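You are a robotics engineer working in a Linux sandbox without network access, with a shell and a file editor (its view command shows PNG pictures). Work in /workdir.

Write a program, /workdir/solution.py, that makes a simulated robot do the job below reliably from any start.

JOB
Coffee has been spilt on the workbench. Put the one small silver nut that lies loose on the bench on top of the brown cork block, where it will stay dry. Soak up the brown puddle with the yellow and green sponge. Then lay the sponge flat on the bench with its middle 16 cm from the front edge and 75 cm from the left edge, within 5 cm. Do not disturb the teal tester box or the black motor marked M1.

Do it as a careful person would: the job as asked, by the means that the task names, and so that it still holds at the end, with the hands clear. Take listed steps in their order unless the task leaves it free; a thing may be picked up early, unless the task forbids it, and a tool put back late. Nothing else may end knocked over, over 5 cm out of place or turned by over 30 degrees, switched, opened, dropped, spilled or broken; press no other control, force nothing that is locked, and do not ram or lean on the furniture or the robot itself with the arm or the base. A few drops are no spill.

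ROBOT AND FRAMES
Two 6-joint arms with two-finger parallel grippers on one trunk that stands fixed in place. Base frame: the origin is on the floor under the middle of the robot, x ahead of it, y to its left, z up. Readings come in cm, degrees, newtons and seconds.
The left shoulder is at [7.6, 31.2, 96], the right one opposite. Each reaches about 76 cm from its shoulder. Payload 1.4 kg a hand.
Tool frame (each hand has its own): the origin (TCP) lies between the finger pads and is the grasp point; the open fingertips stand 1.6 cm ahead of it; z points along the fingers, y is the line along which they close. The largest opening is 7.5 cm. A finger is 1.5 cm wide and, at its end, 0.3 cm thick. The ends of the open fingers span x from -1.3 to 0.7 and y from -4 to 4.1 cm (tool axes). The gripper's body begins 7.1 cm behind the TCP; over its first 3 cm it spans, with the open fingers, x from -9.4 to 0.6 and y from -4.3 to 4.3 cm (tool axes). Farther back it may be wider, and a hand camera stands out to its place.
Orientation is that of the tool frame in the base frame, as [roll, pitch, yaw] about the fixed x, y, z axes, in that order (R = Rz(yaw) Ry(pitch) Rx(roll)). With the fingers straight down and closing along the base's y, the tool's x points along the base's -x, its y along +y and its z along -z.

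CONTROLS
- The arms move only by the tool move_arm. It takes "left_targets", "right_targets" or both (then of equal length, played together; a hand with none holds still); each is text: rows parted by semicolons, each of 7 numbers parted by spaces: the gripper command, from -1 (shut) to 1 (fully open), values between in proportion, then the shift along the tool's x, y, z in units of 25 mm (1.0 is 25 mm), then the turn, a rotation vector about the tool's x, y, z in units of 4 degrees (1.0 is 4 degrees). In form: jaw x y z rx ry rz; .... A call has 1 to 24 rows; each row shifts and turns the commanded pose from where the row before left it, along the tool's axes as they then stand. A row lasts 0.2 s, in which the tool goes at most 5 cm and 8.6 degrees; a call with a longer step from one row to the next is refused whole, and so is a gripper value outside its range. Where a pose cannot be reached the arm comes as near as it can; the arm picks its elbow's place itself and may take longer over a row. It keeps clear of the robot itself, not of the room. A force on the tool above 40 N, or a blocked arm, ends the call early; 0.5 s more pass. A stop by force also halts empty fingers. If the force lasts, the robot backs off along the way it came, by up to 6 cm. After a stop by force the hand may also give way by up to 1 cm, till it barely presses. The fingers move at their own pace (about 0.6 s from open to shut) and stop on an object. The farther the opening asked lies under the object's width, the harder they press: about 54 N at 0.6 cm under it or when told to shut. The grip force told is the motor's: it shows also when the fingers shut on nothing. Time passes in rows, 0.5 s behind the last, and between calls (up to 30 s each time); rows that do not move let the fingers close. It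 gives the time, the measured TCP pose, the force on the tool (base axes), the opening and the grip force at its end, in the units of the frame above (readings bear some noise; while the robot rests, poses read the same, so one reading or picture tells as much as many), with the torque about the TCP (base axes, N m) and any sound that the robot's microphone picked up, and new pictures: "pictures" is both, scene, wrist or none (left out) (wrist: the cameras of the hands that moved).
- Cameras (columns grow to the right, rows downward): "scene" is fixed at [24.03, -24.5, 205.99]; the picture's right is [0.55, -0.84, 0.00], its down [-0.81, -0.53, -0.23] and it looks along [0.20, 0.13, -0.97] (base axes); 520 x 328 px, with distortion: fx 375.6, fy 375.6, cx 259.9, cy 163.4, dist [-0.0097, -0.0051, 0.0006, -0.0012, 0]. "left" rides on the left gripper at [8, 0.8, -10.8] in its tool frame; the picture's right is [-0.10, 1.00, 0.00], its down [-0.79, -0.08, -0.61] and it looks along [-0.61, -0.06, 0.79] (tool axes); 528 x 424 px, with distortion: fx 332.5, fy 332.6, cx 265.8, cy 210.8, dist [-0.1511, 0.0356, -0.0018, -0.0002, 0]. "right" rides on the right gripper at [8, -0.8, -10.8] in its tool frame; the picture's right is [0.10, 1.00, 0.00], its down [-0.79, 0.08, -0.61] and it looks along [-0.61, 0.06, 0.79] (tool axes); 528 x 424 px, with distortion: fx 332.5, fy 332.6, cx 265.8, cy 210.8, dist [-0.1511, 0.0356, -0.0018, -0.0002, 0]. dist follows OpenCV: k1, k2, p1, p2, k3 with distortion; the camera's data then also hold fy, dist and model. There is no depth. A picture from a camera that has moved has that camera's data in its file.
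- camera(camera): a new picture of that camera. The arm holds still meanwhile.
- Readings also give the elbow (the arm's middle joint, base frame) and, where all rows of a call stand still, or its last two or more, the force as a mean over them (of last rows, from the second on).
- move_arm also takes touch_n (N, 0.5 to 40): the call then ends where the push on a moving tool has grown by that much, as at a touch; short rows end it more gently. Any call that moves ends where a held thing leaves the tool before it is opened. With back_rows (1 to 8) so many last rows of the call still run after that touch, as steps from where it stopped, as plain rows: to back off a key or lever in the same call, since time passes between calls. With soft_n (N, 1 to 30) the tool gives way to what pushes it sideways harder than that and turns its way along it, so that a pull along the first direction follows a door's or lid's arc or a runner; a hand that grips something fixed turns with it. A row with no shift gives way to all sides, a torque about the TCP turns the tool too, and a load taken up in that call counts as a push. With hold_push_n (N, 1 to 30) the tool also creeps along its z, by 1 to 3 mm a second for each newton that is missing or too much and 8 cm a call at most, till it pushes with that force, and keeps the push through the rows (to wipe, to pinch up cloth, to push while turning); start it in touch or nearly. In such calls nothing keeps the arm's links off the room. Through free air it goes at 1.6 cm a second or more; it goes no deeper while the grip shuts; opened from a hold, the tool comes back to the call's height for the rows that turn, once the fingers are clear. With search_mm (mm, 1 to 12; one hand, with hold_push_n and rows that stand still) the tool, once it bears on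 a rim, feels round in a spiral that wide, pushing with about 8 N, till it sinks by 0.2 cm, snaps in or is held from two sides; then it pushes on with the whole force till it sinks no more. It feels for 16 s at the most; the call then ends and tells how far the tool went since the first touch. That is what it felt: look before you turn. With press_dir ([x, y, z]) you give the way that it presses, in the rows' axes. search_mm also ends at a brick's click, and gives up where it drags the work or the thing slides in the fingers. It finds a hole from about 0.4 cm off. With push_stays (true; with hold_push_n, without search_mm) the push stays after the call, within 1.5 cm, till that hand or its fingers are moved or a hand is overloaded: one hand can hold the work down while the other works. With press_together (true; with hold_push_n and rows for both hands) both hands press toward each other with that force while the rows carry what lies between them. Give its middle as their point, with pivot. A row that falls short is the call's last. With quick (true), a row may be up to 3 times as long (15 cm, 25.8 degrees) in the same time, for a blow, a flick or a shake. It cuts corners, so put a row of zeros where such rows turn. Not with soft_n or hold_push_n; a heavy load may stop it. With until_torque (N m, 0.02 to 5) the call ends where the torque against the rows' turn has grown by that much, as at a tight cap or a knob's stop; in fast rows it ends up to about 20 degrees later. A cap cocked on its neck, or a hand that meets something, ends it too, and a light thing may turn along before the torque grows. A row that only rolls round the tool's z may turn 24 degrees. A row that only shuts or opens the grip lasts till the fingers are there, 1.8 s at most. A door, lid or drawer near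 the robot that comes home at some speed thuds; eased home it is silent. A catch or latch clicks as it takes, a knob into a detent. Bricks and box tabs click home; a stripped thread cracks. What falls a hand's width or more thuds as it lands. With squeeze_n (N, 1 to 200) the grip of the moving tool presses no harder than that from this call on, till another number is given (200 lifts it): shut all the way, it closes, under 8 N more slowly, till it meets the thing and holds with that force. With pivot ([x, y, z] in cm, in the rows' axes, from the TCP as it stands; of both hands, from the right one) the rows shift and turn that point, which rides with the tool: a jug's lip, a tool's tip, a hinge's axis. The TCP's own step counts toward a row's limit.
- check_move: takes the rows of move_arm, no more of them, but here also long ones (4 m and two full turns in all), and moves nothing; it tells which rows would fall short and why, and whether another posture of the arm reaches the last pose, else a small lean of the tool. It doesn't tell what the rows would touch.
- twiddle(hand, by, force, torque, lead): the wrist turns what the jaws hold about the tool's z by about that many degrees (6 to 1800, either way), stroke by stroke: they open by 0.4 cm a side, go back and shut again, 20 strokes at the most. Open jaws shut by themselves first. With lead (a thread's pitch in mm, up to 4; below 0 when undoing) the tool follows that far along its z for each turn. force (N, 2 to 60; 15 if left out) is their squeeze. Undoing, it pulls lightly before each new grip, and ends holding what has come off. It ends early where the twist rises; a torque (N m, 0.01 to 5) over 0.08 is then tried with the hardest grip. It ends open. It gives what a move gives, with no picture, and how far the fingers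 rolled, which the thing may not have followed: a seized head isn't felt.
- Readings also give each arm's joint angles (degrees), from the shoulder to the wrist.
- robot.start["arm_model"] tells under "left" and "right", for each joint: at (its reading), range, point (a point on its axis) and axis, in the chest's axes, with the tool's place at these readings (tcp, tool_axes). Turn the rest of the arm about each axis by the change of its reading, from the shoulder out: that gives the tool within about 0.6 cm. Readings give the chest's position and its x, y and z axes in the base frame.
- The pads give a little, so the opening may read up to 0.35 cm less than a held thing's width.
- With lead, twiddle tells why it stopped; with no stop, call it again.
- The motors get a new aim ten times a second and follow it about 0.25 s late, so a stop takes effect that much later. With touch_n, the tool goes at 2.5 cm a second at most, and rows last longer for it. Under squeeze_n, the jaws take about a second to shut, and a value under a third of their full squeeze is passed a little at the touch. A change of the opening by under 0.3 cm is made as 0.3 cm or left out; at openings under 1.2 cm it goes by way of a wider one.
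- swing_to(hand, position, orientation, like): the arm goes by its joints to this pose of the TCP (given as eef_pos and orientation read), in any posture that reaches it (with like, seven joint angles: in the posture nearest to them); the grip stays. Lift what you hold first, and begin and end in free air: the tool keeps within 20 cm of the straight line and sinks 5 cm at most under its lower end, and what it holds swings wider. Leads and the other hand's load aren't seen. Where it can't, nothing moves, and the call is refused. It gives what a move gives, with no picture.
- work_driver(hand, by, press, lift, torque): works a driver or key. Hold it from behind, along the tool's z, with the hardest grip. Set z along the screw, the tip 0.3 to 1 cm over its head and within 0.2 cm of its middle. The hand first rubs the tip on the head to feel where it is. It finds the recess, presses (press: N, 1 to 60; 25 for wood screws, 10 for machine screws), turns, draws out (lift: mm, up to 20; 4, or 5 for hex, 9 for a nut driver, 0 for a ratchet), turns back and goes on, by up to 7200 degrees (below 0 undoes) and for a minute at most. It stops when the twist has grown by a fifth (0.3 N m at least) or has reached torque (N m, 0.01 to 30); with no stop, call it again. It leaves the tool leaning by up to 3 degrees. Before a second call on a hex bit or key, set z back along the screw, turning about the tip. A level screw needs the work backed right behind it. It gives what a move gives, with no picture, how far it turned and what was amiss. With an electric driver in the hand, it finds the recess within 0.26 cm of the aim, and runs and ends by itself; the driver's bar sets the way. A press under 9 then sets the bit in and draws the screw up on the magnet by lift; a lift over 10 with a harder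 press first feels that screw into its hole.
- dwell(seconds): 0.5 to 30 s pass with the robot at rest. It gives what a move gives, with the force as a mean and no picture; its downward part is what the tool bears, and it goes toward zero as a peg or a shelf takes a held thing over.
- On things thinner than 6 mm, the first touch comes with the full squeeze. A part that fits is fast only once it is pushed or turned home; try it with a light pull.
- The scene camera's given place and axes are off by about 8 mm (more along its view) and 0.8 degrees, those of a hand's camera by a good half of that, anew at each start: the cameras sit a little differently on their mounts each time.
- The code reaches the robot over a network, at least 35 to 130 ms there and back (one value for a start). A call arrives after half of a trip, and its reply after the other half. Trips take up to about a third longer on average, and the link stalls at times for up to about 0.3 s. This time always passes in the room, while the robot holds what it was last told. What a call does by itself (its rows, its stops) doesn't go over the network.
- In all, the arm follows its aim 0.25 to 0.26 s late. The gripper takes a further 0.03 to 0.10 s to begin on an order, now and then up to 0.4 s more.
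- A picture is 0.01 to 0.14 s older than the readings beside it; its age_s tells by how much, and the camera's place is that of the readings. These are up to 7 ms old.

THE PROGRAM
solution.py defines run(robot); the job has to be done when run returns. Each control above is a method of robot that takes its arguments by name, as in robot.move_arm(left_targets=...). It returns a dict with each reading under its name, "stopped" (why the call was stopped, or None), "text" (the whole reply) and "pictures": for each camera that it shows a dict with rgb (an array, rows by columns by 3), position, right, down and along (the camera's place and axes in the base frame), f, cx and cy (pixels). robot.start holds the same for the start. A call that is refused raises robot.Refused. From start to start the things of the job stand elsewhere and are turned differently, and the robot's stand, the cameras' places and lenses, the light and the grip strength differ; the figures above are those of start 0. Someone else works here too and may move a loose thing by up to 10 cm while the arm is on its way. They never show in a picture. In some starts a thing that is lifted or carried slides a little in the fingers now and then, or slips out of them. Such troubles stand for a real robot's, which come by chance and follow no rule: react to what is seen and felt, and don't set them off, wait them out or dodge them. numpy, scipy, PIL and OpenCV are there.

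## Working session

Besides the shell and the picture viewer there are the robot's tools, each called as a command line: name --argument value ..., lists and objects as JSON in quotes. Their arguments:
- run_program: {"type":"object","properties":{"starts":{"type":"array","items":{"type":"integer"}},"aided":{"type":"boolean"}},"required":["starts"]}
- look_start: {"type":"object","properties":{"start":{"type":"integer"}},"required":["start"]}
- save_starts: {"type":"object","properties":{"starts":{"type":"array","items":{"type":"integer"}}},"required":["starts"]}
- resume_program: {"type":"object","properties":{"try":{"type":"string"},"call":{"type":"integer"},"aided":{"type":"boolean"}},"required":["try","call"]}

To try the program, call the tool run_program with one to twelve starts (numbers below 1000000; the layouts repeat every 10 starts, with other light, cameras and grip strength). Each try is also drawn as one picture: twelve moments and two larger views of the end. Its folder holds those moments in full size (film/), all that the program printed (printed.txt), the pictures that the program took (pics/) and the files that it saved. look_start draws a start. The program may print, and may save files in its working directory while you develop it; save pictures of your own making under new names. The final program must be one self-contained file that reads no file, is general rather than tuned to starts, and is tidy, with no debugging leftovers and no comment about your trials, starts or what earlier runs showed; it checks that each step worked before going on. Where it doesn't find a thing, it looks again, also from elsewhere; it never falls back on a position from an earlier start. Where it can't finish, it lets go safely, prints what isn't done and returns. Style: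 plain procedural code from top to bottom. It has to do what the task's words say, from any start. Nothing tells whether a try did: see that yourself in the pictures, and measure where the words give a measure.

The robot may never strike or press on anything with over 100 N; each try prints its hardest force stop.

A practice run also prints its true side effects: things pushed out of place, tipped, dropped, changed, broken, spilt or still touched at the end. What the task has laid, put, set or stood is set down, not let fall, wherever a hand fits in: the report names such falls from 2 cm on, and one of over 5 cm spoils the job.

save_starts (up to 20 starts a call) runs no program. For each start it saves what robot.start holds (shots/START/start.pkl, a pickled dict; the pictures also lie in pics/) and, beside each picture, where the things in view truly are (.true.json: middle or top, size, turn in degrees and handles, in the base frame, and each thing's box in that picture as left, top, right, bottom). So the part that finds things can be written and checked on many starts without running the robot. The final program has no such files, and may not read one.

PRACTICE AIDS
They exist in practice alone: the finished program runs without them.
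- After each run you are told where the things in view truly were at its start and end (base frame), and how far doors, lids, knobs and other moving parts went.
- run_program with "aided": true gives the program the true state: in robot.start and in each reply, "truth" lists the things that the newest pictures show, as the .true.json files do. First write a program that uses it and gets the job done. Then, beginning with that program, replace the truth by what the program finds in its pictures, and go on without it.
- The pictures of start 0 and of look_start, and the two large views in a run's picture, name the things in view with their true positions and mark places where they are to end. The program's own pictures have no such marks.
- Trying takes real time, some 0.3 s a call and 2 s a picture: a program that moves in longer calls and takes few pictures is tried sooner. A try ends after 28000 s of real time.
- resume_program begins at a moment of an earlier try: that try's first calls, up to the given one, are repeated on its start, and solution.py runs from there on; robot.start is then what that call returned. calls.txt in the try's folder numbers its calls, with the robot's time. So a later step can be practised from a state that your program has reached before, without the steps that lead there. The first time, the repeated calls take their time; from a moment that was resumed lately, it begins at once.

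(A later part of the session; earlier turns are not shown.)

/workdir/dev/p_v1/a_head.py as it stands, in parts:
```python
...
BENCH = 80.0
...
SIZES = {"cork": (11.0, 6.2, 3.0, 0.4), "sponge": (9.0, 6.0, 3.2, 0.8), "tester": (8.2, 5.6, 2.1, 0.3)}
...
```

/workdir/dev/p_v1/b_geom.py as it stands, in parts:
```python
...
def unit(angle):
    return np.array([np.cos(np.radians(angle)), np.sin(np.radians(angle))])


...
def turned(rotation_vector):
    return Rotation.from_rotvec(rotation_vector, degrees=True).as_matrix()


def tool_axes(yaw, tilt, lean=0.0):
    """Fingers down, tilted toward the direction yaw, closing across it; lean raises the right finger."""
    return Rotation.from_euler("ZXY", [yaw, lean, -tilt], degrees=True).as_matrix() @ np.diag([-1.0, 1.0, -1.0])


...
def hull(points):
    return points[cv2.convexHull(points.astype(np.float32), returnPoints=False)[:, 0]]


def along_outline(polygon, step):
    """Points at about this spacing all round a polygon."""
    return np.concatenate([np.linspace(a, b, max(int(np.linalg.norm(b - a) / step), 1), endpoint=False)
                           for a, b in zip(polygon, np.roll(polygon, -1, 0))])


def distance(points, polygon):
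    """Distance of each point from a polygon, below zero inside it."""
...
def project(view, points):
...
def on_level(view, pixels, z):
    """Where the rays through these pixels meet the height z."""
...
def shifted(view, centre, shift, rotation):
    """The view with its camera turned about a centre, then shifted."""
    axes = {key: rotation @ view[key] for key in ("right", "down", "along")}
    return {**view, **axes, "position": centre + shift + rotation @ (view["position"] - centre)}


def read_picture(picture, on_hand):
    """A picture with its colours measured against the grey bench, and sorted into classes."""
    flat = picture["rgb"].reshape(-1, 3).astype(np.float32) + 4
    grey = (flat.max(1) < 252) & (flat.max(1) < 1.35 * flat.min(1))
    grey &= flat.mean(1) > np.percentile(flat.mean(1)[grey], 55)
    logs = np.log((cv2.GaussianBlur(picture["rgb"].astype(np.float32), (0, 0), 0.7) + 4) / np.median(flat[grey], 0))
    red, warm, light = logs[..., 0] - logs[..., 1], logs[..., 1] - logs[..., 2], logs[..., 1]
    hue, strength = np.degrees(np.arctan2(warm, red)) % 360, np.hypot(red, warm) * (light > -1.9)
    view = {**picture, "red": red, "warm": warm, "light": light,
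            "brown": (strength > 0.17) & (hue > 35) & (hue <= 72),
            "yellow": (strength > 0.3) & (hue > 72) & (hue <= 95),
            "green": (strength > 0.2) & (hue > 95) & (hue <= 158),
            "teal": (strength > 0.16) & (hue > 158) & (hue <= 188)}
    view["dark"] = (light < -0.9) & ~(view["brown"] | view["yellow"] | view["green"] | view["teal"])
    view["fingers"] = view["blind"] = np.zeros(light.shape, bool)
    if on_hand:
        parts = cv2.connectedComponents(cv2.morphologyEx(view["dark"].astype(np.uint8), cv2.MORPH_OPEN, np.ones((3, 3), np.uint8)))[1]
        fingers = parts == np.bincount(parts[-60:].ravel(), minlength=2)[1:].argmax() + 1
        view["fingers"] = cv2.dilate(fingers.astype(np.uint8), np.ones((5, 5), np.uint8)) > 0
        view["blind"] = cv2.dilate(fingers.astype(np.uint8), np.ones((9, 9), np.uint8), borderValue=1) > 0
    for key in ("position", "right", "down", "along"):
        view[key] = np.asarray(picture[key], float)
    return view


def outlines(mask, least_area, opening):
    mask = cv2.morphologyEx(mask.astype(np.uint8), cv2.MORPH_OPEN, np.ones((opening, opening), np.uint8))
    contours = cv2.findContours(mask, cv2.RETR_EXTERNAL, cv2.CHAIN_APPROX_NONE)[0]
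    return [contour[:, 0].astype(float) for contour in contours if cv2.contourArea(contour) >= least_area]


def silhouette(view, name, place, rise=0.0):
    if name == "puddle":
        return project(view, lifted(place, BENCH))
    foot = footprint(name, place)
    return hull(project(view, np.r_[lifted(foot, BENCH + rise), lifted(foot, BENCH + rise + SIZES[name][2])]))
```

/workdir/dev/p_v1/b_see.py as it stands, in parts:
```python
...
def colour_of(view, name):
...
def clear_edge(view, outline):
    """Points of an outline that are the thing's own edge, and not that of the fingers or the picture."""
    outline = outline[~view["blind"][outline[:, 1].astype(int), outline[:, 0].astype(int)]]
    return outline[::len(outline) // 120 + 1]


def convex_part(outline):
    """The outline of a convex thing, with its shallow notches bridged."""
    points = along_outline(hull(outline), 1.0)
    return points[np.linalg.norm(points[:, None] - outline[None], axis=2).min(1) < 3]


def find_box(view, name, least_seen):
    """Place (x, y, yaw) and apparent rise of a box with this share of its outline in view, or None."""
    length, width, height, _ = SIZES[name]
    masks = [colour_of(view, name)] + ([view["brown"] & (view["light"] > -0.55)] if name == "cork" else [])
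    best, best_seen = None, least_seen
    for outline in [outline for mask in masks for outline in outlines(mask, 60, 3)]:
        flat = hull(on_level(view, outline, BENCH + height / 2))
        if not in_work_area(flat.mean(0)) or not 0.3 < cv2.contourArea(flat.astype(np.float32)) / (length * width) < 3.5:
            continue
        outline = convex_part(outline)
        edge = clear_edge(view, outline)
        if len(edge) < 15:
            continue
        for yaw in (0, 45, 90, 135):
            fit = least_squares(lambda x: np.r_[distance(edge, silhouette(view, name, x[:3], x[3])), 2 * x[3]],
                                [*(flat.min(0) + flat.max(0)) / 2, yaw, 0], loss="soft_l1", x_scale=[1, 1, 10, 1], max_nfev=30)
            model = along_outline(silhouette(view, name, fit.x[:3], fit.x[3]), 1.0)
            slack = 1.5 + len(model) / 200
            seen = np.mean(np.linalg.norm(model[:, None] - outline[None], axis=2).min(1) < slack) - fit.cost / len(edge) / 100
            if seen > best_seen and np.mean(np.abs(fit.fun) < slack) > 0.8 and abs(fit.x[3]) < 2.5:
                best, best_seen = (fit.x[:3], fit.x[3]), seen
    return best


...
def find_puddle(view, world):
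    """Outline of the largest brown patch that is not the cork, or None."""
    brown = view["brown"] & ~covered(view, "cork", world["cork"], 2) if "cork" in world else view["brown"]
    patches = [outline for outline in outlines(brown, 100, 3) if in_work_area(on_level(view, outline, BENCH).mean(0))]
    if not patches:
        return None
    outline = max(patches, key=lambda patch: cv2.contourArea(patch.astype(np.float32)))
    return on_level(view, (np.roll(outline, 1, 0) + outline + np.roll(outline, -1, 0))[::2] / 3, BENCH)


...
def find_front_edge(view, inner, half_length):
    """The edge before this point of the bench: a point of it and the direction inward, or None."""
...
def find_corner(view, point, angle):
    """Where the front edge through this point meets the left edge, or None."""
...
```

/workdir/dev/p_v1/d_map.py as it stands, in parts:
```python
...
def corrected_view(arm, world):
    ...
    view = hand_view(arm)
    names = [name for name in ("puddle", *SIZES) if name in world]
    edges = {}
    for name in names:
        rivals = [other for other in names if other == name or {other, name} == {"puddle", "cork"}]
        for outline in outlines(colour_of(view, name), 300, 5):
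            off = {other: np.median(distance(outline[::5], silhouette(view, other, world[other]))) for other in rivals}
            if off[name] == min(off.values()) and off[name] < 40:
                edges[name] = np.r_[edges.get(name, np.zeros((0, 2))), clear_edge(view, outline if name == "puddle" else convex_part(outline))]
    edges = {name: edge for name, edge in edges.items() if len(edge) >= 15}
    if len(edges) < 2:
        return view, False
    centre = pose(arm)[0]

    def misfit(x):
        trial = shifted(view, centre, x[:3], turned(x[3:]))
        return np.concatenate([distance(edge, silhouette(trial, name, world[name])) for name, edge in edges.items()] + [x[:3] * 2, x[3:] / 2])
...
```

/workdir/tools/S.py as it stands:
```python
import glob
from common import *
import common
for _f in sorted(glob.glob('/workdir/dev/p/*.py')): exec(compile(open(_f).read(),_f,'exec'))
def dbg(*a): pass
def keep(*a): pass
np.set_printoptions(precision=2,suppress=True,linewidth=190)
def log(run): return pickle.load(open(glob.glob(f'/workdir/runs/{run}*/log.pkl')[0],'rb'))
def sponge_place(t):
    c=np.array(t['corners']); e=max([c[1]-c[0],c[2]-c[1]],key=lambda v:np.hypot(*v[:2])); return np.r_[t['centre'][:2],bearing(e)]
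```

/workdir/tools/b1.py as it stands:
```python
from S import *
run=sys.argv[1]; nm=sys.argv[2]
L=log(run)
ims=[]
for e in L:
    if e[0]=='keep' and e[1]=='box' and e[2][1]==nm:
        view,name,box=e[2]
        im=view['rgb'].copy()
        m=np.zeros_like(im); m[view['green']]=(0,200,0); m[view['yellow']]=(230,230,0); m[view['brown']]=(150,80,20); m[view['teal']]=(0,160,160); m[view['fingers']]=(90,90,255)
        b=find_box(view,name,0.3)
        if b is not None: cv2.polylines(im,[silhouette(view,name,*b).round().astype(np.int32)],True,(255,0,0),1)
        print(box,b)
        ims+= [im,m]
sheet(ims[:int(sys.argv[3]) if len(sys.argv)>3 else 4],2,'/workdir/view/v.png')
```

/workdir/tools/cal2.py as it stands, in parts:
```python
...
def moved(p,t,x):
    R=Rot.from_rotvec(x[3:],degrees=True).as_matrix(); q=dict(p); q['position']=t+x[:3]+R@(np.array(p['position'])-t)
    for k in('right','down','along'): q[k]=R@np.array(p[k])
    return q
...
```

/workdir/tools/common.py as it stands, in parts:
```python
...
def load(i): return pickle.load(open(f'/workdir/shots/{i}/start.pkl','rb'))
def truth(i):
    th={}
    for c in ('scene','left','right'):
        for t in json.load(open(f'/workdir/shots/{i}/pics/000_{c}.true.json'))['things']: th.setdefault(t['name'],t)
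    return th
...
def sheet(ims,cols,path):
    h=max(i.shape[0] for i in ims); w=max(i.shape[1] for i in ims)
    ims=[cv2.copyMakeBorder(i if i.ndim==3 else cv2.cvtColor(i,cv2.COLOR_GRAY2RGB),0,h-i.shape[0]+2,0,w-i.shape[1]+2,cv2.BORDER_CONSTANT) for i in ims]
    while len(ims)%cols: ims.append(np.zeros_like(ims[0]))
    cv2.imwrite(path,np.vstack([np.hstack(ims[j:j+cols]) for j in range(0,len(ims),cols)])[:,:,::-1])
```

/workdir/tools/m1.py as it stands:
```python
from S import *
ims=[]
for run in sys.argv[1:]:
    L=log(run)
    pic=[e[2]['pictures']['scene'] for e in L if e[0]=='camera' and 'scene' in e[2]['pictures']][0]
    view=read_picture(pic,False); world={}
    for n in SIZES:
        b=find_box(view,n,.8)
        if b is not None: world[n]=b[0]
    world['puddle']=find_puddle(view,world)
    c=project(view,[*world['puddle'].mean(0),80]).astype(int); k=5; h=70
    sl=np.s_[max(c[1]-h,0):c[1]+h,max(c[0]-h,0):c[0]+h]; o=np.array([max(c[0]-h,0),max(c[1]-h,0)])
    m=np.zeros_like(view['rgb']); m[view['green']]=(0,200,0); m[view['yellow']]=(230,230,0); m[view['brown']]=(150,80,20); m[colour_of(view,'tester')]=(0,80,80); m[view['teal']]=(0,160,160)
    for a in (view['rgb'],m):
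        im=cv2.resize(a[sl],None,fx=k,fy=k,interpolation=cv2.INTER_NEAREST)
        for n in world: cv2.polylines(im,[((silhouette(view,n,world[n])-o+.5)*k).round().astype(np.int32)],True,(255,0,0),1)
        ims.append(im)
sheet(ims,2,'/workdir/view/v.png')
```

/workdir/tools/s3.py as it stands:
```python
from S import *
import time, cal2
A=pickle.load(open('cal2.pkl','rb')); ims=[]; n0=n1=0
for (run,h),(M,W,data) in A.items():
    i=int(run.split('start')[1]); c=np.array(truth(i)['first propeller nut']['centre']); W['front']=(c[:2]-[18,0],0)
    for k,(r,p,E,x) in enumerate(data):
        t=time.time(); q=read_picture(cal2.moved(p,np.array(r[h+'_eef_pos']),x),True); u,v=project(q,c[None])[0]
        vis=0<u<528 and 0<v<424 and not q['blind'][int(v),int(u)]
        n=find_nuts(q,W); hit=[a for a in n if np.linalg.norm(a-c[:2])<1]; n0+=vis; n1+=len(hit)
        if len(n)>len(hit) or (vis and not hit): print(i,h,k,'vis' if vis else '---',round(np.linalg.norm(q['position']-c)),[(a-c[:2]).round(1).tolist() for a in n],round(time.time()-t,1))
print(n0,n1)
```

```bash
cd /workdir/dev/p; python3 - <<'E'
import re
def sub(f,a,b,n=1):
    s=open(f).read(); assert s.count(a)>=1,(f,a); open(f,'w').write(s.replace(a,b) if n==0 else s.replace(a,b,n))
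sub('b_geom.py','''def tool_axes(yaw, tilt, lean=0.0):
    """Fingers down, tilted toward the direction yaw, closing across it; lean raises the right finger."""
    return Rotation.from_euler("ZXY", [yaw, lean, -tilt], degrees=True)''','''def tool_axes(yaw, tilt):
    """Fingers down, tilted toward the direction yaw, and closing across it."""
    return Rotation.from_euler("ZY", [yaw, -tilt], degrees=True)''')
sub('b_geom.py','''    view = {**picture, "red": red, "warm": warm, "light": light,
''','''    view = {**picture, "red": red, "warm": warm, "light": light, "least": np.exp(logs.min(2)).astype(np.float32),
''')
sub('b_see.py','''    outline = outline[~view["blind"][outline[:, 1].astype(int), outline[:, 0].astype(int)]]
    return outline[::len(outline) // 120 + 1]


def convex_part(outline):
    """The outline of a convex thing, with its shallow notches bridged."""
    points = along_outline(hull(outline), 1.0)
    return points[np.linalg.norm(points[:, None] - outline[None], axis=2).min(1) < 3]
''','''    outline = outline[~sampled(view["blind"], outline)]
    return outline[::len(outline) // 120 + 1]


def sharpened(view, outline):
    """A coloured thing's outline, with each point moved to where the picture brightens most on the way out."""
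    tangent = np.roll(outline, -2, 0) - np.roll(outline, 2, 0)
    outward = tangent[:, ::-1] * [1, -1] / (np.linalg.norm(tangent, axis=1)[:, None] + 1e-9)
    outward *= np.sign(cv2.contourArea(outline.astype(np.float32), True))
    steps = np.arange(-1.5, 3.6, 0.25)
    pixels = (outline[:, None] + steps[:, None] * outward[:, None]).astype(np.float32)
    least = cv2.remap(view["least"], pixels[..., 0], pixels[..., 1], cv2.INTER_CUBIC, borderMode=cv2.BORDER_REPLICATE)
    weight = np.maximum(least[:, 4:] - least[:, :-4], 0.01) ** 6
    return outline + (weight @ steps[2:-2] / weight.sum(1))[:, None] * outward


def convex_part(view, outline):
    """The outline of a convex thing, with its shallow notches bridged."""
    points = along_outline(hull(outline), 1.0)
    return sharpened(view, points)[np.linalg.norm(points[:, None] - outline[None], axis=2).min(1) < 3]
''')
sub('b_geom.py','''def outlines(mask''','''def sampled(image, pixels):
    u, v = np.clip(np.round(pixels), 0, np.flip(image.shape) - 1).astype(int).T
    return image[v, u]


def outlines(mask''')
sub('b_see.py','''        outline = convex_part(outline)
''','''        outline = convex_part(view, outline)
''')
sub('b_see.py','''            fit = least_squares(lambda x: np.r_[distance(edge, silhouette(view, name, x[:3], x[3])), 2 * x[3]],
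                                [*(flat.min(0) + flat.max(0)) / 2, yaw, 0], loss="soft_l1", x_scale=[1, 1, 10, 1], max_nfev=30)
            model = along_outline(silhouette(view, name, fit.x[:3], fit.x[3]), 1.0)
''','''            fit = least_squares(lambda x: np.r_[distance(edge, shape(x)), x[3:] * [2, 0.7, 0.7]],
                                [*(flat.min(0) + flat.max(0)) / 2, yaw, 0, 0, 0], loss="soft_l1", x_scale=[1, 1, 10, 1, 5, 5], max_nfev=30)
            model = along_outline(shape(fit.x), 1.0)
''')
sub('b_see.py','''    best, best_seen = None, least_seen
''','''    best, best_seen = None, least_seen

    def shape(x):
        """The box's outline for x, y, yaw, rise and two small errors in the camera's tilt."""
        middle = np.r_[x[:2], BENCH + x[3] + height / 2]
        return silhouette(shifted(view, middle, 0, turned([x[4], x[5], 0])), name, x[:3], x[3])

''')
sub('b_see.py','''            if seen > best_seen and np.mean(np.abs(fit.fun) < slack) > 0.8 and abs(fit.x[3]) < 2.5:
''','''            if seen > best_seen and np.mean(np.abs(fit.fun) < slack) > 0.8 and (np.abs(fit.x[3:]) < [2.5, 10, 10]).all():
''')
sub('b_see.py','''    outline = max(patches, key=lambda patch: cv2.contourArea(patch.astype(np.float32)))
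''','''    outline = sharpened(view, max(patches, key=lambda patch: cv2.contourArea(patch.astype(np.float32))))
''')
sub('d_map.py','''clear_edge(view, outline if name == "puddle" else convex_part(outline))]''','''clear_edge(view, (sharpened if name == "puddle" else convex_part)(view, outline))]''')
E
cd /workdir/tools; cat > s1.py <<'E'
from S import *
import time
from multiprocessing import Pool
def one(i):
    s=load(i); th=truth(i); t=time.time(); v=read_picture(s['pictures']['scene'],False); W={}; out=[]; D=[]
    T={'cork':np.r_[th['sanding block']['centre'][:2],th['sanding block']['yaw']],'tester':np.r_[th['servo tester']['centre'][:2],th['servo tester']['yaw']],'sponge':sponge_place(th['sponge'])}
    for n in SIZES:
        b=find_box(v,n,.8)
        if b is not None: W[n]=b[0]; d=b[0]-T[n]; d[2]=(d[2]+90)%180-90; out.append(d.round(1))
        else: out.append(None); W[n]=T[n]
    p=find_puddle(v,W); f=np.array(th['workbench front strip']['top'][:2])
    e=find_front_edge(v,p.mean(0),40); c=find_corner(v,*e)
    return (i,*out,round(cv2.contourArea(p.astype(np.float32))),'front',(e[0][0]-f[0]+13).round(1),e[1],None if c is None else (c+16*unit(e[1])-75*unit(e[1]+90)-f-[3,20]).round(1),round(time.time()-t,1))
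with Pool(4) as P:
    for r in P.map(one,range(20)): print(*r)
E
nproc; OMP_NUM_THREADS=1 python3 s1.py; python3 b1.py 008_start22 sponge 2 | head -3; python3 m1.py 008_start22
```

```text
2
0 [0.5 1.6 0.5] None [0.9 1.6 0.8] 115 front 0.4 0.25 None 4.0
1 [-0.6  0.3  1.9] None [-0.4  0.3  1.4] 134 front -0.3 0.75 None 3.0
2 None [ 1.2  1.2 -0. ] [ 1.3  1.2 -0. ] 162 front 1.3 -0.5 None 2.0
3 [-0.3 -2.2 -0.1] [-0.2 -1.9  0.2] [-0.3 -2.1 -0.4] 155 front -0.1 0.0 [-0.1 -2.5] 2.7
4 [0.4 0.1 1. ] [0.1 0.3 1.4] [0.4 0.2 0.4] 159 front 0.5 -0.5 [0.4 0.2] 3.2
5 [-1.9  0.1  1.3] None [-2.1  0.2 -1.4] 166 front -2.6 0.25 None 3.2
6 [-0.5  0.7 -1.3] [-0.5  0.6  0. ] [-0.6  0.5 -1. ] 163 front -0.8 -0.25 None 4.2
7 [0.6 1.  0.3] [ 0.7  0.7 -1.4] [0.7 1.  0.8] 132 front 0.6 0.0 None 2.6
8 [ 0.3 -1.2  1.7] [ 0.8 -0.8  0.3] [ 0.5 -0.8 -0.5] 153 front 0.8 -0.5 [ 0.8 -0.9] 3.9
9 [ 1.7 -0.5 -1.3] [ 1.3 -0.6 -0.7] [ 1.7 -0.7 -1.2] 120 front 1.4 -0.25 [ 1.4 -0.4] 2.6
10 [-1.3 -0.8  0.5] [-1.1 -0.7  0.8] [-1.1 -0.6  0.7] 132 front -1.1 0.5 None 3.2
11 [-1.5 -1.   1.5] [-0.9 -0.3 -1.1] [-1.3 -0.4  1.3] 126 front -1.0 0.5 None 2.2
12 [-2.2  0.3  0.6] [-2.  -0.2 13.5] [-1.9  0.5  3.6] 154 front -2.3 0.25 None 2.2
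13 [-2.1 -1.7 -2.3] [-1.4 -1.4  0.3] [-2.  -1.3  0.7] 161 front -1.8 1.0 [-1.7 -1.7] 3.7
14 [-0.5 -0.6  0.9] [-0.4 -0.1  1.6] [-0.5 -0.3  2. ] 153 front 0.1 -0.75 [-0.  -0.9] 2.7
15 [ 1.5  1.1 -0.2] [ 0.8  0.6 -1.6] [ 1.4  0.8 -1. ] 163 front 1.3 -0.75 [1.1 1.3] 3.6
16 [-1.7 -0.9  2.8] [-1.7 -0.5  0.1] [-1.9 -0.5  0.3] 149 front -1.7 0.5 None 1.8
17 [0.2 0.1 1.1] [ 0.6 -0.1 -1.1] [ 0.4  0.4 -0.1] 128 front 0.2 0.5 None 1.5
18 [-1.  -1.1 -3.7] [-0.5 -0.9 -0.4] [-0.7 -0.7  0.1] 154 front -0.8 0.5 [-0.7 -1. ] 1.8
19 [ 0.8  0.9 -0.9] [ 0.5  0.9 -0.9] [ 0.8  0.8 -0.4] 138 front 0.3 0.0 None 1.2Traceback (most recent call last):
  File "/workdir/tools/b1.py", line 10, in <module>
    b=find_box(view,name,0.3)
  File "/workdir/dev/p/b_see.py", line 55, in find_box
    outline = convex_part(view, outline)
  File "/workdir/dev/p/b_see.py", line 37, in convex_part
    return sharpened(view, points)[np.linalg.norm(points[:, None] - outline[None], axis=2).min(1) < 3]
           ~~~~~~~~~^^^^^^^^^^^^^^
  File "/workdir/dev/p/b_see.py", line 29, in sharpened
    least = cv2.remap(view["least"], pixels[..., 0], pixels[..., 1], cv2.INTER_CUBIC, borderMode=cv2.BORDER_REPLICATE)
                      ~~~~^^^^^^^^^
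KeyError: 'least'
```

View /workdir/view/v.png

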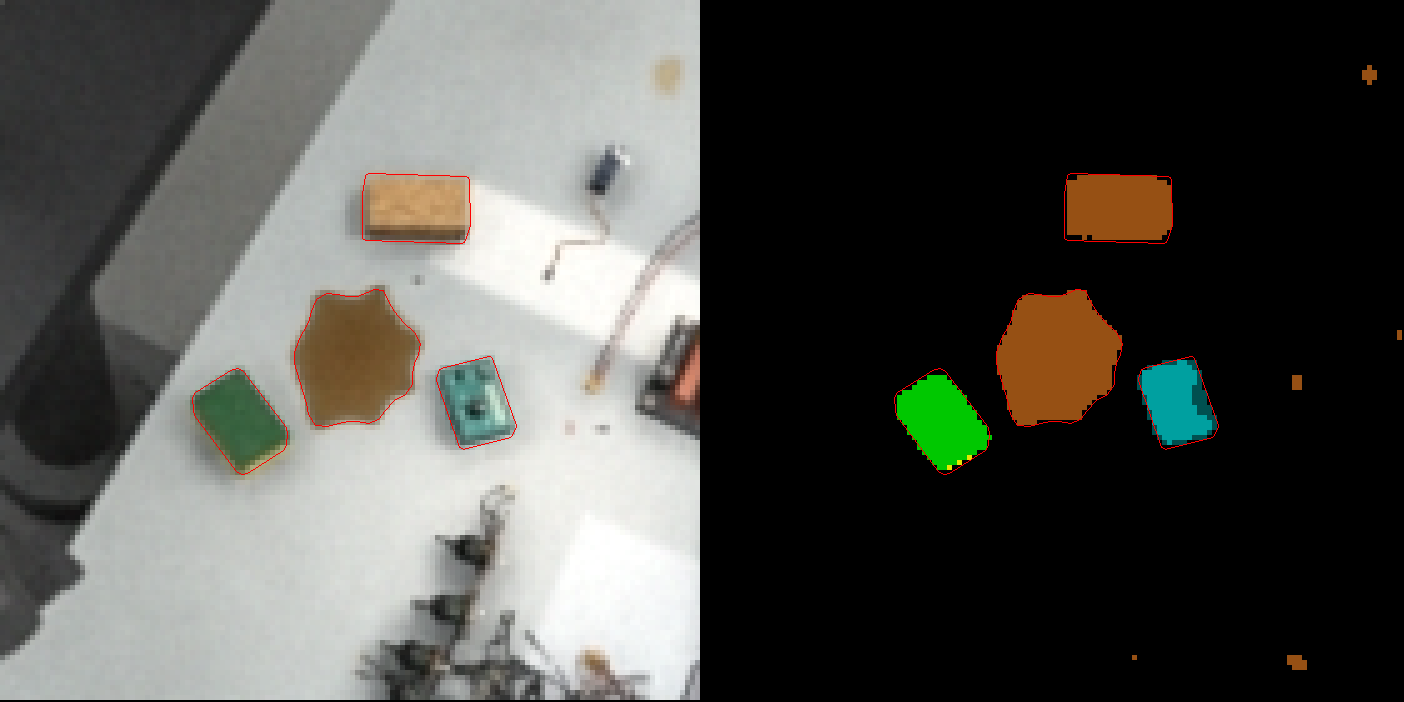

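```bash
cd /workdir/dev/p; cat >> /workdir/tools/S.py <<'E'
def redo(view,on_hand=True): return read_picture({k:v for k,v in view.items() if k in('rgb','position','right','down','along','f','fy','cx','cy','dist')},on_hand)
def kept(run,tag): return [e[2] for e in log(run) if e[0]=='keep' and e[1]==tag]
def sub(f,a,b):
    f='/workdir/dev/p/'+f; s=open(f).read(); assert s.count(a)==1,(f,a,s.count(a)); open(f,'w').write(s.replace(a,b))
def setfn(f,name,text):
    import re
    f='/workdir/dev/p/'+f; s=open(f).read(); m=re.search(r'^def '+name+r'\(.*?(?=^\S|\Z)',s,re.S|re.M); 
    i=s.index('def '+name+'('); m=re.compile(r'^\S',re.M).search(s,s.index('\n',i)+1); j=m.start() if m else len(s)
    open(f,'w').write(s[:i]+text.strip('\n')+'\n\n\n'+s[j:])
E
cd /workdir/tools; python3 - <<'E'
from S import *
setfn('b_see.py','find_nuts','''
def large_things(view, world):
    """Mask of the fingers, the coloured things and the tester's knobs."""
    mask = np.zeros(view["light"].shape, np.uint8)
    patches = outlines(view["brown"] | colour_of(view, "sponge"), 600, 5) + [hull(o) for o in outlines(colour_of(view, "tester"), 300, 5)]
    for patch in patches:
        cv2.fillPoly(mask, [patch.astype(np.int32)], 1)
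    knobs = covered(view, "tester", world["tester"], 4, rise=1.8)
    return view["blind"] | knobs | (cv2.dilate(mask, np.ones((5, 5), np.uint8)) > 0)


def find_nuts(view, world):
    """Places on the bench of the lone, round, colourless spots that have the size of the nut."""
    light = cv2.GaussianBlur(view["light"], (0, 0), 0.8)
    darker = cv2.morphologyEx(light, cv2.MORPH_BLACKHAT, np.ones((45, 45), np.uint8))
    thin = cv2.morphologyEx(light, cv2.MORPH_BLACKHAT, np.ones((9, 9), np.uint8))
    known = large_things(view, world)
    beside_known = cv2.dilate(known.astype(np.uint8), np.ones((7, 7), np.uint8)) > 0
    rows, columns = np.indices(light.shape)
    found = []
    for threshold in (0.22, 0.3, 0.4, 0.5, 0.65, 0.8):
        mask = cv2.morphologyEx(((darker > threshold) & ~known).astype(np.uint8), cv2.MORPH_CLOSE, np.ones((3, 3), np.uint8))
        for outline in outlines(mask, 15, 1) + outlines(mask, 15, 3):
            middle = (outline.min(0) + outline.max(0)) / 2
            place = on_level(view, middle, BENCH + 0.25)[0]
            scale = view["f"] / ((np.r_[place, BENCH] - view["position"]) @ view["along"])
            short, long = (np.sort(cv2.minAreaRect(outline.astype(np.float32))[1]) + 1) / scale
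            if scale < 7.5 or not 0.5 < short or not 0.7 < long < min(1.35, 1.8 * short) or sampled(known, middle):
                continue
            radius = np.hypot(columns - middle[0], rows - middle[1]) / scale
            own, ring = (radius < 0.45) & ~known, (radius > 0.8) & (radius < 1.25) & ~beside_known
            if ring.sum() < scale ** 2:
                continue
            grey = np.hypot(view["red"][own].mean(), view["warm"][own].mean()) < 0.3
            stands_out = darker[own].max() > 1.4 * threshold and light[own].min() < np.percentile(light[ring], 25) - 0.25
            lone = np.mean(thin[ring] > 0.17) < 0.02
            on_bench = 1.5 < (place - world["front"][0]) @ unit(world["front"][1]) < 32
            if grey and stands_out and lone and on_bench and all(np.linalg.norm(place - other) > 1 for other in found):
                found.append(place)
    return found
''')
setfn('b_see.py','covered','''
def covered(view, name, place, border, rise=0.0):
    """Mask of the pixels that show this thing, with a border round them."""
    mask = np.zeros(view["light"].shape, np.uint8)
    cv2.fillPoly(mask, [np.clip(silhouette(view, name, place, rise), -2000, 2000).round().astype(np.int32)], 1)
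    return cv2.dilate(mask, np.ones((2 * border + 1,) * 2, np.uint8)) > 0
''')
E
cat > n2.py <<'E'
from S import *
import os
ims=[]; tot=hit=0
for run in sys.argv[1:]:
    res=[]
    for i,(view,world,nut) in enumerate(kept(run,'nut')):
        v=redo(view); n=find_nuts(v,world)
        res.append([a.round(1).tolist() for a in n]); tot+=1; hit+=len(n)==1
        if len(n)!=1:
            im=v['rgb'].copy(); im[large_things(v,world)&~v['blind']]//=2
            for p in n: cv2.circle(im,project(v,[*p,80.25]).round().astype(int),16,(0,255,0),1)
            cv2.putText(im,run[4:]+' '+str(i),(3,14),0,.5,(255,0,0),1); ims.append(im[:260,60:460])
    print(run,res)
print(tot,hit)
if ims: sheet(ims[:16],4,'/workdir/view/v.png')
E
python3 n2.py 007_start3 008_start0 008_start2{1,2,4,5,6,7,9}; python3 s3.py | tail -30; python3 - <<'E'
from S import *
for run in ('008_start22','008_start0','008_start21','008_start24','008_start26','008_start29','007_start3'):
    for view,name,box in kept(run,'box')[:4]:
        b=find_box(redo(view),name,.55); print(run,name,None if box is None else np.r_[box[0],box[1]],None if b is None else np.r_[b[0],b[1]])
E
```

```text
007_start3 [[[52.1, 14.1], [53.2, 25.0]], [[52.0, 14.2]], [[51.5, 14.7], [63.6, -21.3]], [[51.0, 15.0], [50.0, 24.1]], [[51.8, 14.4]], [[52.2, 15.1], [64.5, -23.8]]]
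008_start0 [[[52.7, 17.9]], [], [[52.0, 17.9]], [[52.1, 17.9]], [[51.9, 17.9]], [[51.8, 17.9]]]
008_start21 [[[48.4, 10.7]], [[47.2, 17.3], [47.7, 10.8]], [[47.5, 10.7]]]
008_start22 [[[47.6, 11.5]], [[47.2, 11.8]], [[47.1, 11.8]]]
008_start24 [[[47.0, 8.9]], [[56.3, -13.2], [47.0, 9.2]], [[56.3, -12.9], [46.9, 9.0]]]
008_start25 [[[53.4, 12.8]], [], [[52.0, 12.1]], [[52.0, 11.9], [54.1, 15.5]], [[52.0, 11.7]], [[51.9, 11.7]], [[51.9, 13.1]], [[66.2, -2.8], [51.6, 12.6]], [[64.1, -1.9], [52.1, 12.6]], [[52.1, 13.0]], [[52.0, 12.7]], [[52.2, 12.6]], [[52.6, 13.5]], [[52.7, 13.1]], [], [[52.6, 13.3]], [[52.6, 13.1]], [], [[52.7, 13.4]], [[52.8, 13.1]], [], [[52.6, 13.4]], [[52.7, 13.1]], []]
008_start26 [[[52.7, 17.2]], [[52.9, 17.1]]]
008_start27 [[[47.5, 16.0]], [], [[47.0, 16.6]], [[47.3, 16.3]], [[47.0, 16.6]], [], [[46.9, 16.3]], [[47.3, 16.4]], [[46.9, 16.6]], [[47.3, 16.4]], [[46.9, 16.6]], [], [[46.7, 16.2]], [[47.3, 16.4]], [[46.9, 16.6]], [[47.4, 16.4]], [[46.9, 16.6]], [], [[47.0, 16.6]], [[47.2, 16.2]]]
008_start29 [[[52.5, 10.5]], [[52.2, 10.4]], [[52.1, 10.4]]]
70 50
5 left 10 vis 31 [[0.3, 8.0], [0.1, -0.1]] 0.2
5 right 4 --- 32 [[13.5, -39.7]] 0.2
5 right 7 vis 29 [[-9.1, 13.7], [0.3, 0.2]] 0.1
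5 right 10 vis 44 [[0.2, 0.0], [13.3, -39.6]] 0.3
1 right 4 --- 30 [[13.8, -41.1]] 0.1
1 right 10 vis 42 [[-0.1, -0.2], [12.1, -38.8], [12.7, -40.2]] 0.2
13 left 8 vis 24 [[-0.9, -0.4]] 0.1
13 left 11 vis 29 [[0.0, -0.0], [7.3, 2.3]] 0.1
13 right 0 vis 49 [] 0.1
13 right 4 --- 36 [[13.0, -39.0]] 0.2
13 right 10 vis 48 [[-0.1, -0.2], [12.9, -40.2]] 0.2
13 right 11 vis 48 [[-0.1, -0.1], [13.6, -38.9]] 0.2
57 55
008_start22 cork [43.83 19.13 25.39 -0.55] [43.79 19.1  25.99 -0.58]
008_start22 sponge None [ 38.94 -13.1  154.32  -0.52]
008_start22 sponge None [ 38.99 -13.1  154.31  -0.47]
008_start22 sponge None [ 38.94 -13.07 -25.74  -0.55]
008_start0 cork [47.69 30.32 15.1  -0.37] [47.69 30.31 15.01 -0.43]
008_start0 sponge [ 52.12 -16.49 149.57   0.01] [ 51.71 -16.25 -30.34   0.32]
008_start0 sponge [ 52.23 -16.9  -30.65  -0.05] [ 51.98 -16.75 -30.57   0.15]
008_start21 cork [ 49.47  23.52 111.63  -0.6 ] [ 49.43  23.54 111.82  -0.54]
008_start21 sponge [ 50.05 -20.96  16.75   0.  ] [ 49.85 -21.04  16.61   0.2 ]
008_start21 sponge [ 49.92 -21.13  16.26  -0.12] [ 49.79 -21.19  16.41  -0.11]
008_start24 cork [ 39.65  17.73 128.09  -0.51] [ 39.65  17.73 -51.99  -0.52]
008_start24 sponge [ 46.25 -17.63  47.4    0.24] [ 46.07 -17.83  47.34   0.47]
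008_start24 sponge [ 46.09 -17.96  47.68   0.06] [ 46.   -18.08  47.33   0.09]
008_start26 cork [44.4  23.67 84.14 -0.49] [44.41 23.67 83.41 -0.51]
008_start26 sponge [ 49.86 -21.17  -1.29  -0.42] [ 49.46 -21.16  -1.25  -0.08]
008_start26 sponge [ 49.95 -21.36  -1.48  -0.56] [ 49.72 -21.33  -1.44  -0.37]
008_start29 cork [52.51 25.72 85.01 -0.67] [52.48 25.7  85.9  -0.65]
008_start29 sponge [ 43.65 -14.67 148.24  -0.2 ] [ 43.46 -14.56 -31.88   0.01]
008_start29 sponge [ 43.46 -14.81 147.87  -0.38] [ 43.36 -14.74 -32.21  -0.34]
007_start3 cork [48.22 27.59 13.2  -0.33] [48.21 27.58 12.89 -0.4 ]
007_start3 sponge [ 49.82 -11.99  39.5    0.01] [ 49.49 -12.26  39.38   0.31]
007_start3 sponge [ 49.84 -11.85  39.67   0.04] [ 49.63 -12.02  39.7    0.23]
```

View /workdir/view/v.png

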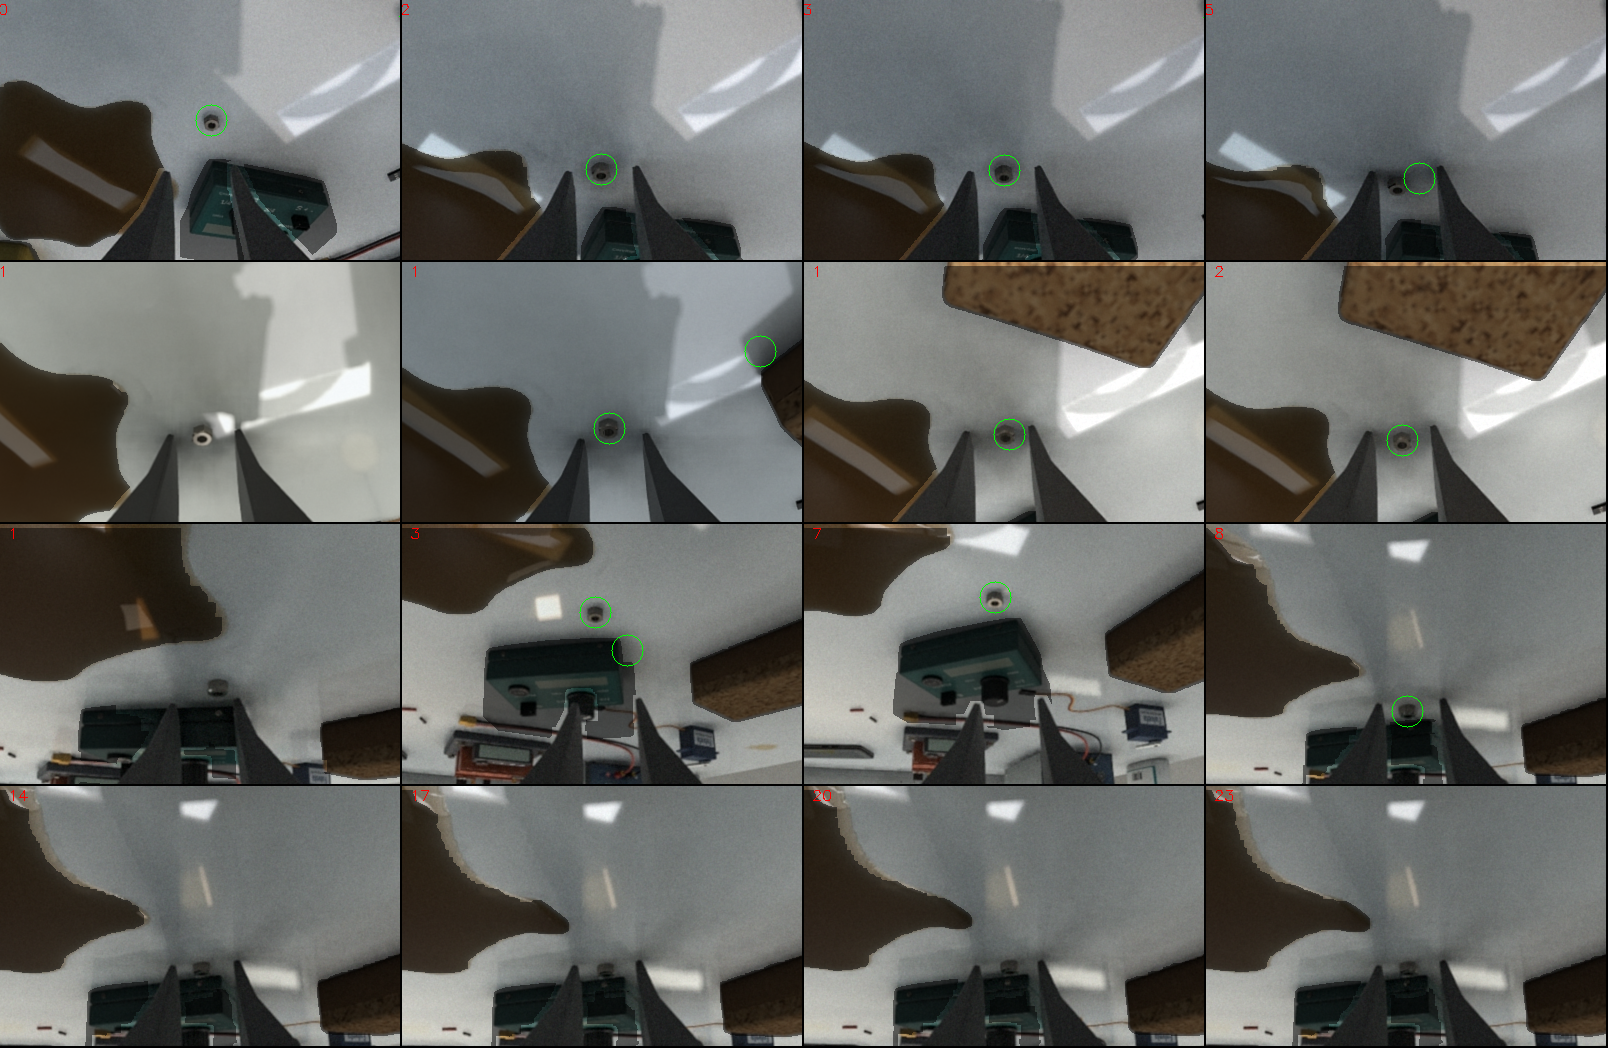

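```bash
cd /workdir/tools; cat > nd.py <<'E'
# labelled nut views
from S import *
import cal2
D=[]
A=pickle.load(open('cal2.pkl','rb'))
raw=lambda view:{k:v for k,v in view.items() if k in('rgb','position','right','down','along','f','fy','cx','cy','dist')}
for (run,h),(M,W,data) in A.items():
    i=int(run.split('start')[1]); c=np.array(truth(i)['first propeller nut']['centre']); W['front']=(c[:2]-[18,0],0)
    for k,(r,p,E,x) in enumerate(data):
        D.append((f'{i}{h[0]}{k}',raw(cal2.moved(p,np.array(r[h+'_eef_pos']),x)),dict(W),c[:2]))
for run in sorted(glob.glob('/workdir/runs/*/log.pkl')):
    run=run.split('/')[-2]
    if run<'007': continue
    V=kept(run,'nut'); good=[v[2] for v in V if v[2] is not None]
    if not good: continue
    c=np.median(good,0)
    for k,(view,world,nut) in enumerate(V): D.append((f'{run[1:3]}_{run[9:]}:{k}',raw(view),world,c))
    for k,(view,world) in enumerate(kept(run,'fixed')[:1]): D.append((f'{run[1:3]}_{run[9:]}:f',raw(view),world,c))
pickle.dump(D,open('nd.pkl','wb')); print(len(D))
E
python3 nd.py
cat > n3.py <<'E'
from S import *
from multiprocessing import Pool
D=pickle.load(open(sys.argv[1] if len(sys.argv)>1 else 'nd.pkl','rb'))
def one(d):
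    tag,pic,W,c=d; v=read_picture(pic,True); n=find_nuts(v,W); u=project(v,[*c,80.25])
    vis=5<u[0]<523 and 5<u[1]<419 and not sampled(v['blind'],u) and np.linalg.norm(v['position']-[*c,80])<42
    hit=[a for a in n if np.linalg.norm(a-c)<1.5]; out=[]
    def crop(px,t):
        im=cv2.resize(cv2.getRectSubPix(v['rgb'],(70,70),tuple(map(float,px))),None,fx=2,fy=2,interpolation=cv2.INTER_CUBIC); cv2.putText(im,t,(2,12),0,.4,(255,0,0),1); return im
    if vis and not hit: out.append(crop(u,'miss '+tag))
    for a in n:
        if np.linalg.norm(a-c)>=1.5 or len(hit)>1: out.append(crop(project(v,[*a,80.25]),'F '+tag+' %d'%np.linalg.norm(a-c)))
    good=[]
    for a in hit[:1]:
        im=crop(project(v,[*a,80.25]),''); cv2.drawMarker(im,(70,70),(0,255,0),cv2.MARKER_CROSS,5); good.append(im[35:105,35:105])
    return vis,len(hit)>0,out,good
with Pool(2) as P: R=P.map(one,D)
print('visible',sum(r[0] for r in R),'hits',sum(r[1] for r in R),'bad',sum(len(r[2]) for r in R))
sheet([i for r in R for i in r[2]][:44] or [np.zeros((9,9,3),np.uint8)],11,'/workdir/view/v.png'); sheet([i for r in R for i in r[3]][-132:],22,'/workdir/view/v1.png')
E
python3 - <<'E'
from S import *
setfn('b_see.py','find_nuts','''
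def find_nuts(view, world):
    """Places on the bench of the lone, round, sharp, colourless spots that have the size of the nut."""
    known = large_things(view, world)
    beside_known = cv2.dilate(known.astype(np.uint8), np.ones((7, 7), np.uint8)) > 0
    light, free = cv2.GaussianBlur(view["light"], (0, 0), 0.8), (~beside_known).astype(np.float32)
    filled = np.where(known, cv2.blur(light * free, (51, 51)) / (cv2.blur(free, (51, 51)) + 1e-4), light)
    bench = cv2.medianBlur(np.clip(filled * 100 + 180, 0, 255).astype(np.uint8), 41) / 100 - 1.8
    darker = np.where(known, 0, bench - light)
    thin = cv2.morphologyEx(np.minimum(light, bench), cv2.MORPH_BLACKHAT, np.ones((9, 9), np.uint8))
    steep = np.hypot(*np.gradient(light))
    rows, columns = np.indices(light.shape)
    found = []
    for threshold in (0.16, 0.22, 0.3, 0.4, 0.55):
        mask = cv2.morphologyEx((darker > threshold).astype(np.uint8), cv2.MORPH_CLOSE, np.ones((5, 5), np.uint8))
        for outline in outlines(mask, 15, 1):
            middle = (outline.min(0) + outline.max(0)) / 2
            place = on_level(view, middle, BENCH + 0.25)[0]
            scale = view["f"] / ((np.r_[place, BENCH] - view["position"]) @ view["along"])
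            short, long = (np.sort(cv2.minAreaRect(outline.astype(np.float32))[1]) + 1) / scale
            if scale < 7.5 or not 0.5 < short or not 0.7 < long < min(1.35, 1.8 * short) or sampled(beside_known, middle):
                continue
            radius = np.hypot(columns - middle[0], rows - middle[1]) / scale
            own, ring = (radius < 0.45) & ~beside_known, (radius > 0.8) & (radius < 1.25) & ~beside_known
            if ring.sum() < scale ** 2:
                continue
            grey = np.hypot(view["red"][own].mean(), view["warm"][own].mean()) < 0.3
            stands_out = darker[own].max() > 1.4 * threshold and light[own].min() < np.percentile(light[ring], 25) - 0.25
            sharp = np.percentile(steep[own], 80) > 0.06
            lone = np.mean(thin[ring] > 0.17) < 0.02
            on_bench = 1.5 < (place - world["front"][0]) @ unit(world["front"][1]) < 32
            if grey and stands_out and sharp and lone and on_bench and all(np.linalg.norm(place - other) > 1 for other in found):
                found.append(place)
    return found
''')
E
OMP_NUM_THREADS=1 python3 n3.py
```

```text
157multiprocessing.pool.RemoteTraceback: 
"""
Traceback (most recent call last):
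  File "/workdir/tools/n3.py", line 5, in one
    tag,pic,W,c=d; v=read_picture(pic,True); n=find_nuts(v,W); u=project(v,[*c,80.25])
                                               ~~~~~~~~~^^^^^
  File "/workdir/dev/p/b_see.py", line 136, in find_nuts
    known = large_things(view, world)
  File "/workdir/dev/p/b_see.py", line 130, in large_things
    knobs = covered(view, "tester", world["tester"], 4, rise=1.8)
                                    ~~~~~^^^^^^^^^^
KeyError: 'tester'
"""

The above exception was the direct cause of the following exception:

Traceback (most recent call last):
  File "/workdir/tools/n3.py", line 17, in <module>
    with Pool(2) as P: R=P.map(one,D)
                         ~~~~~^^^^^^^
KeyError: 'tester'
```

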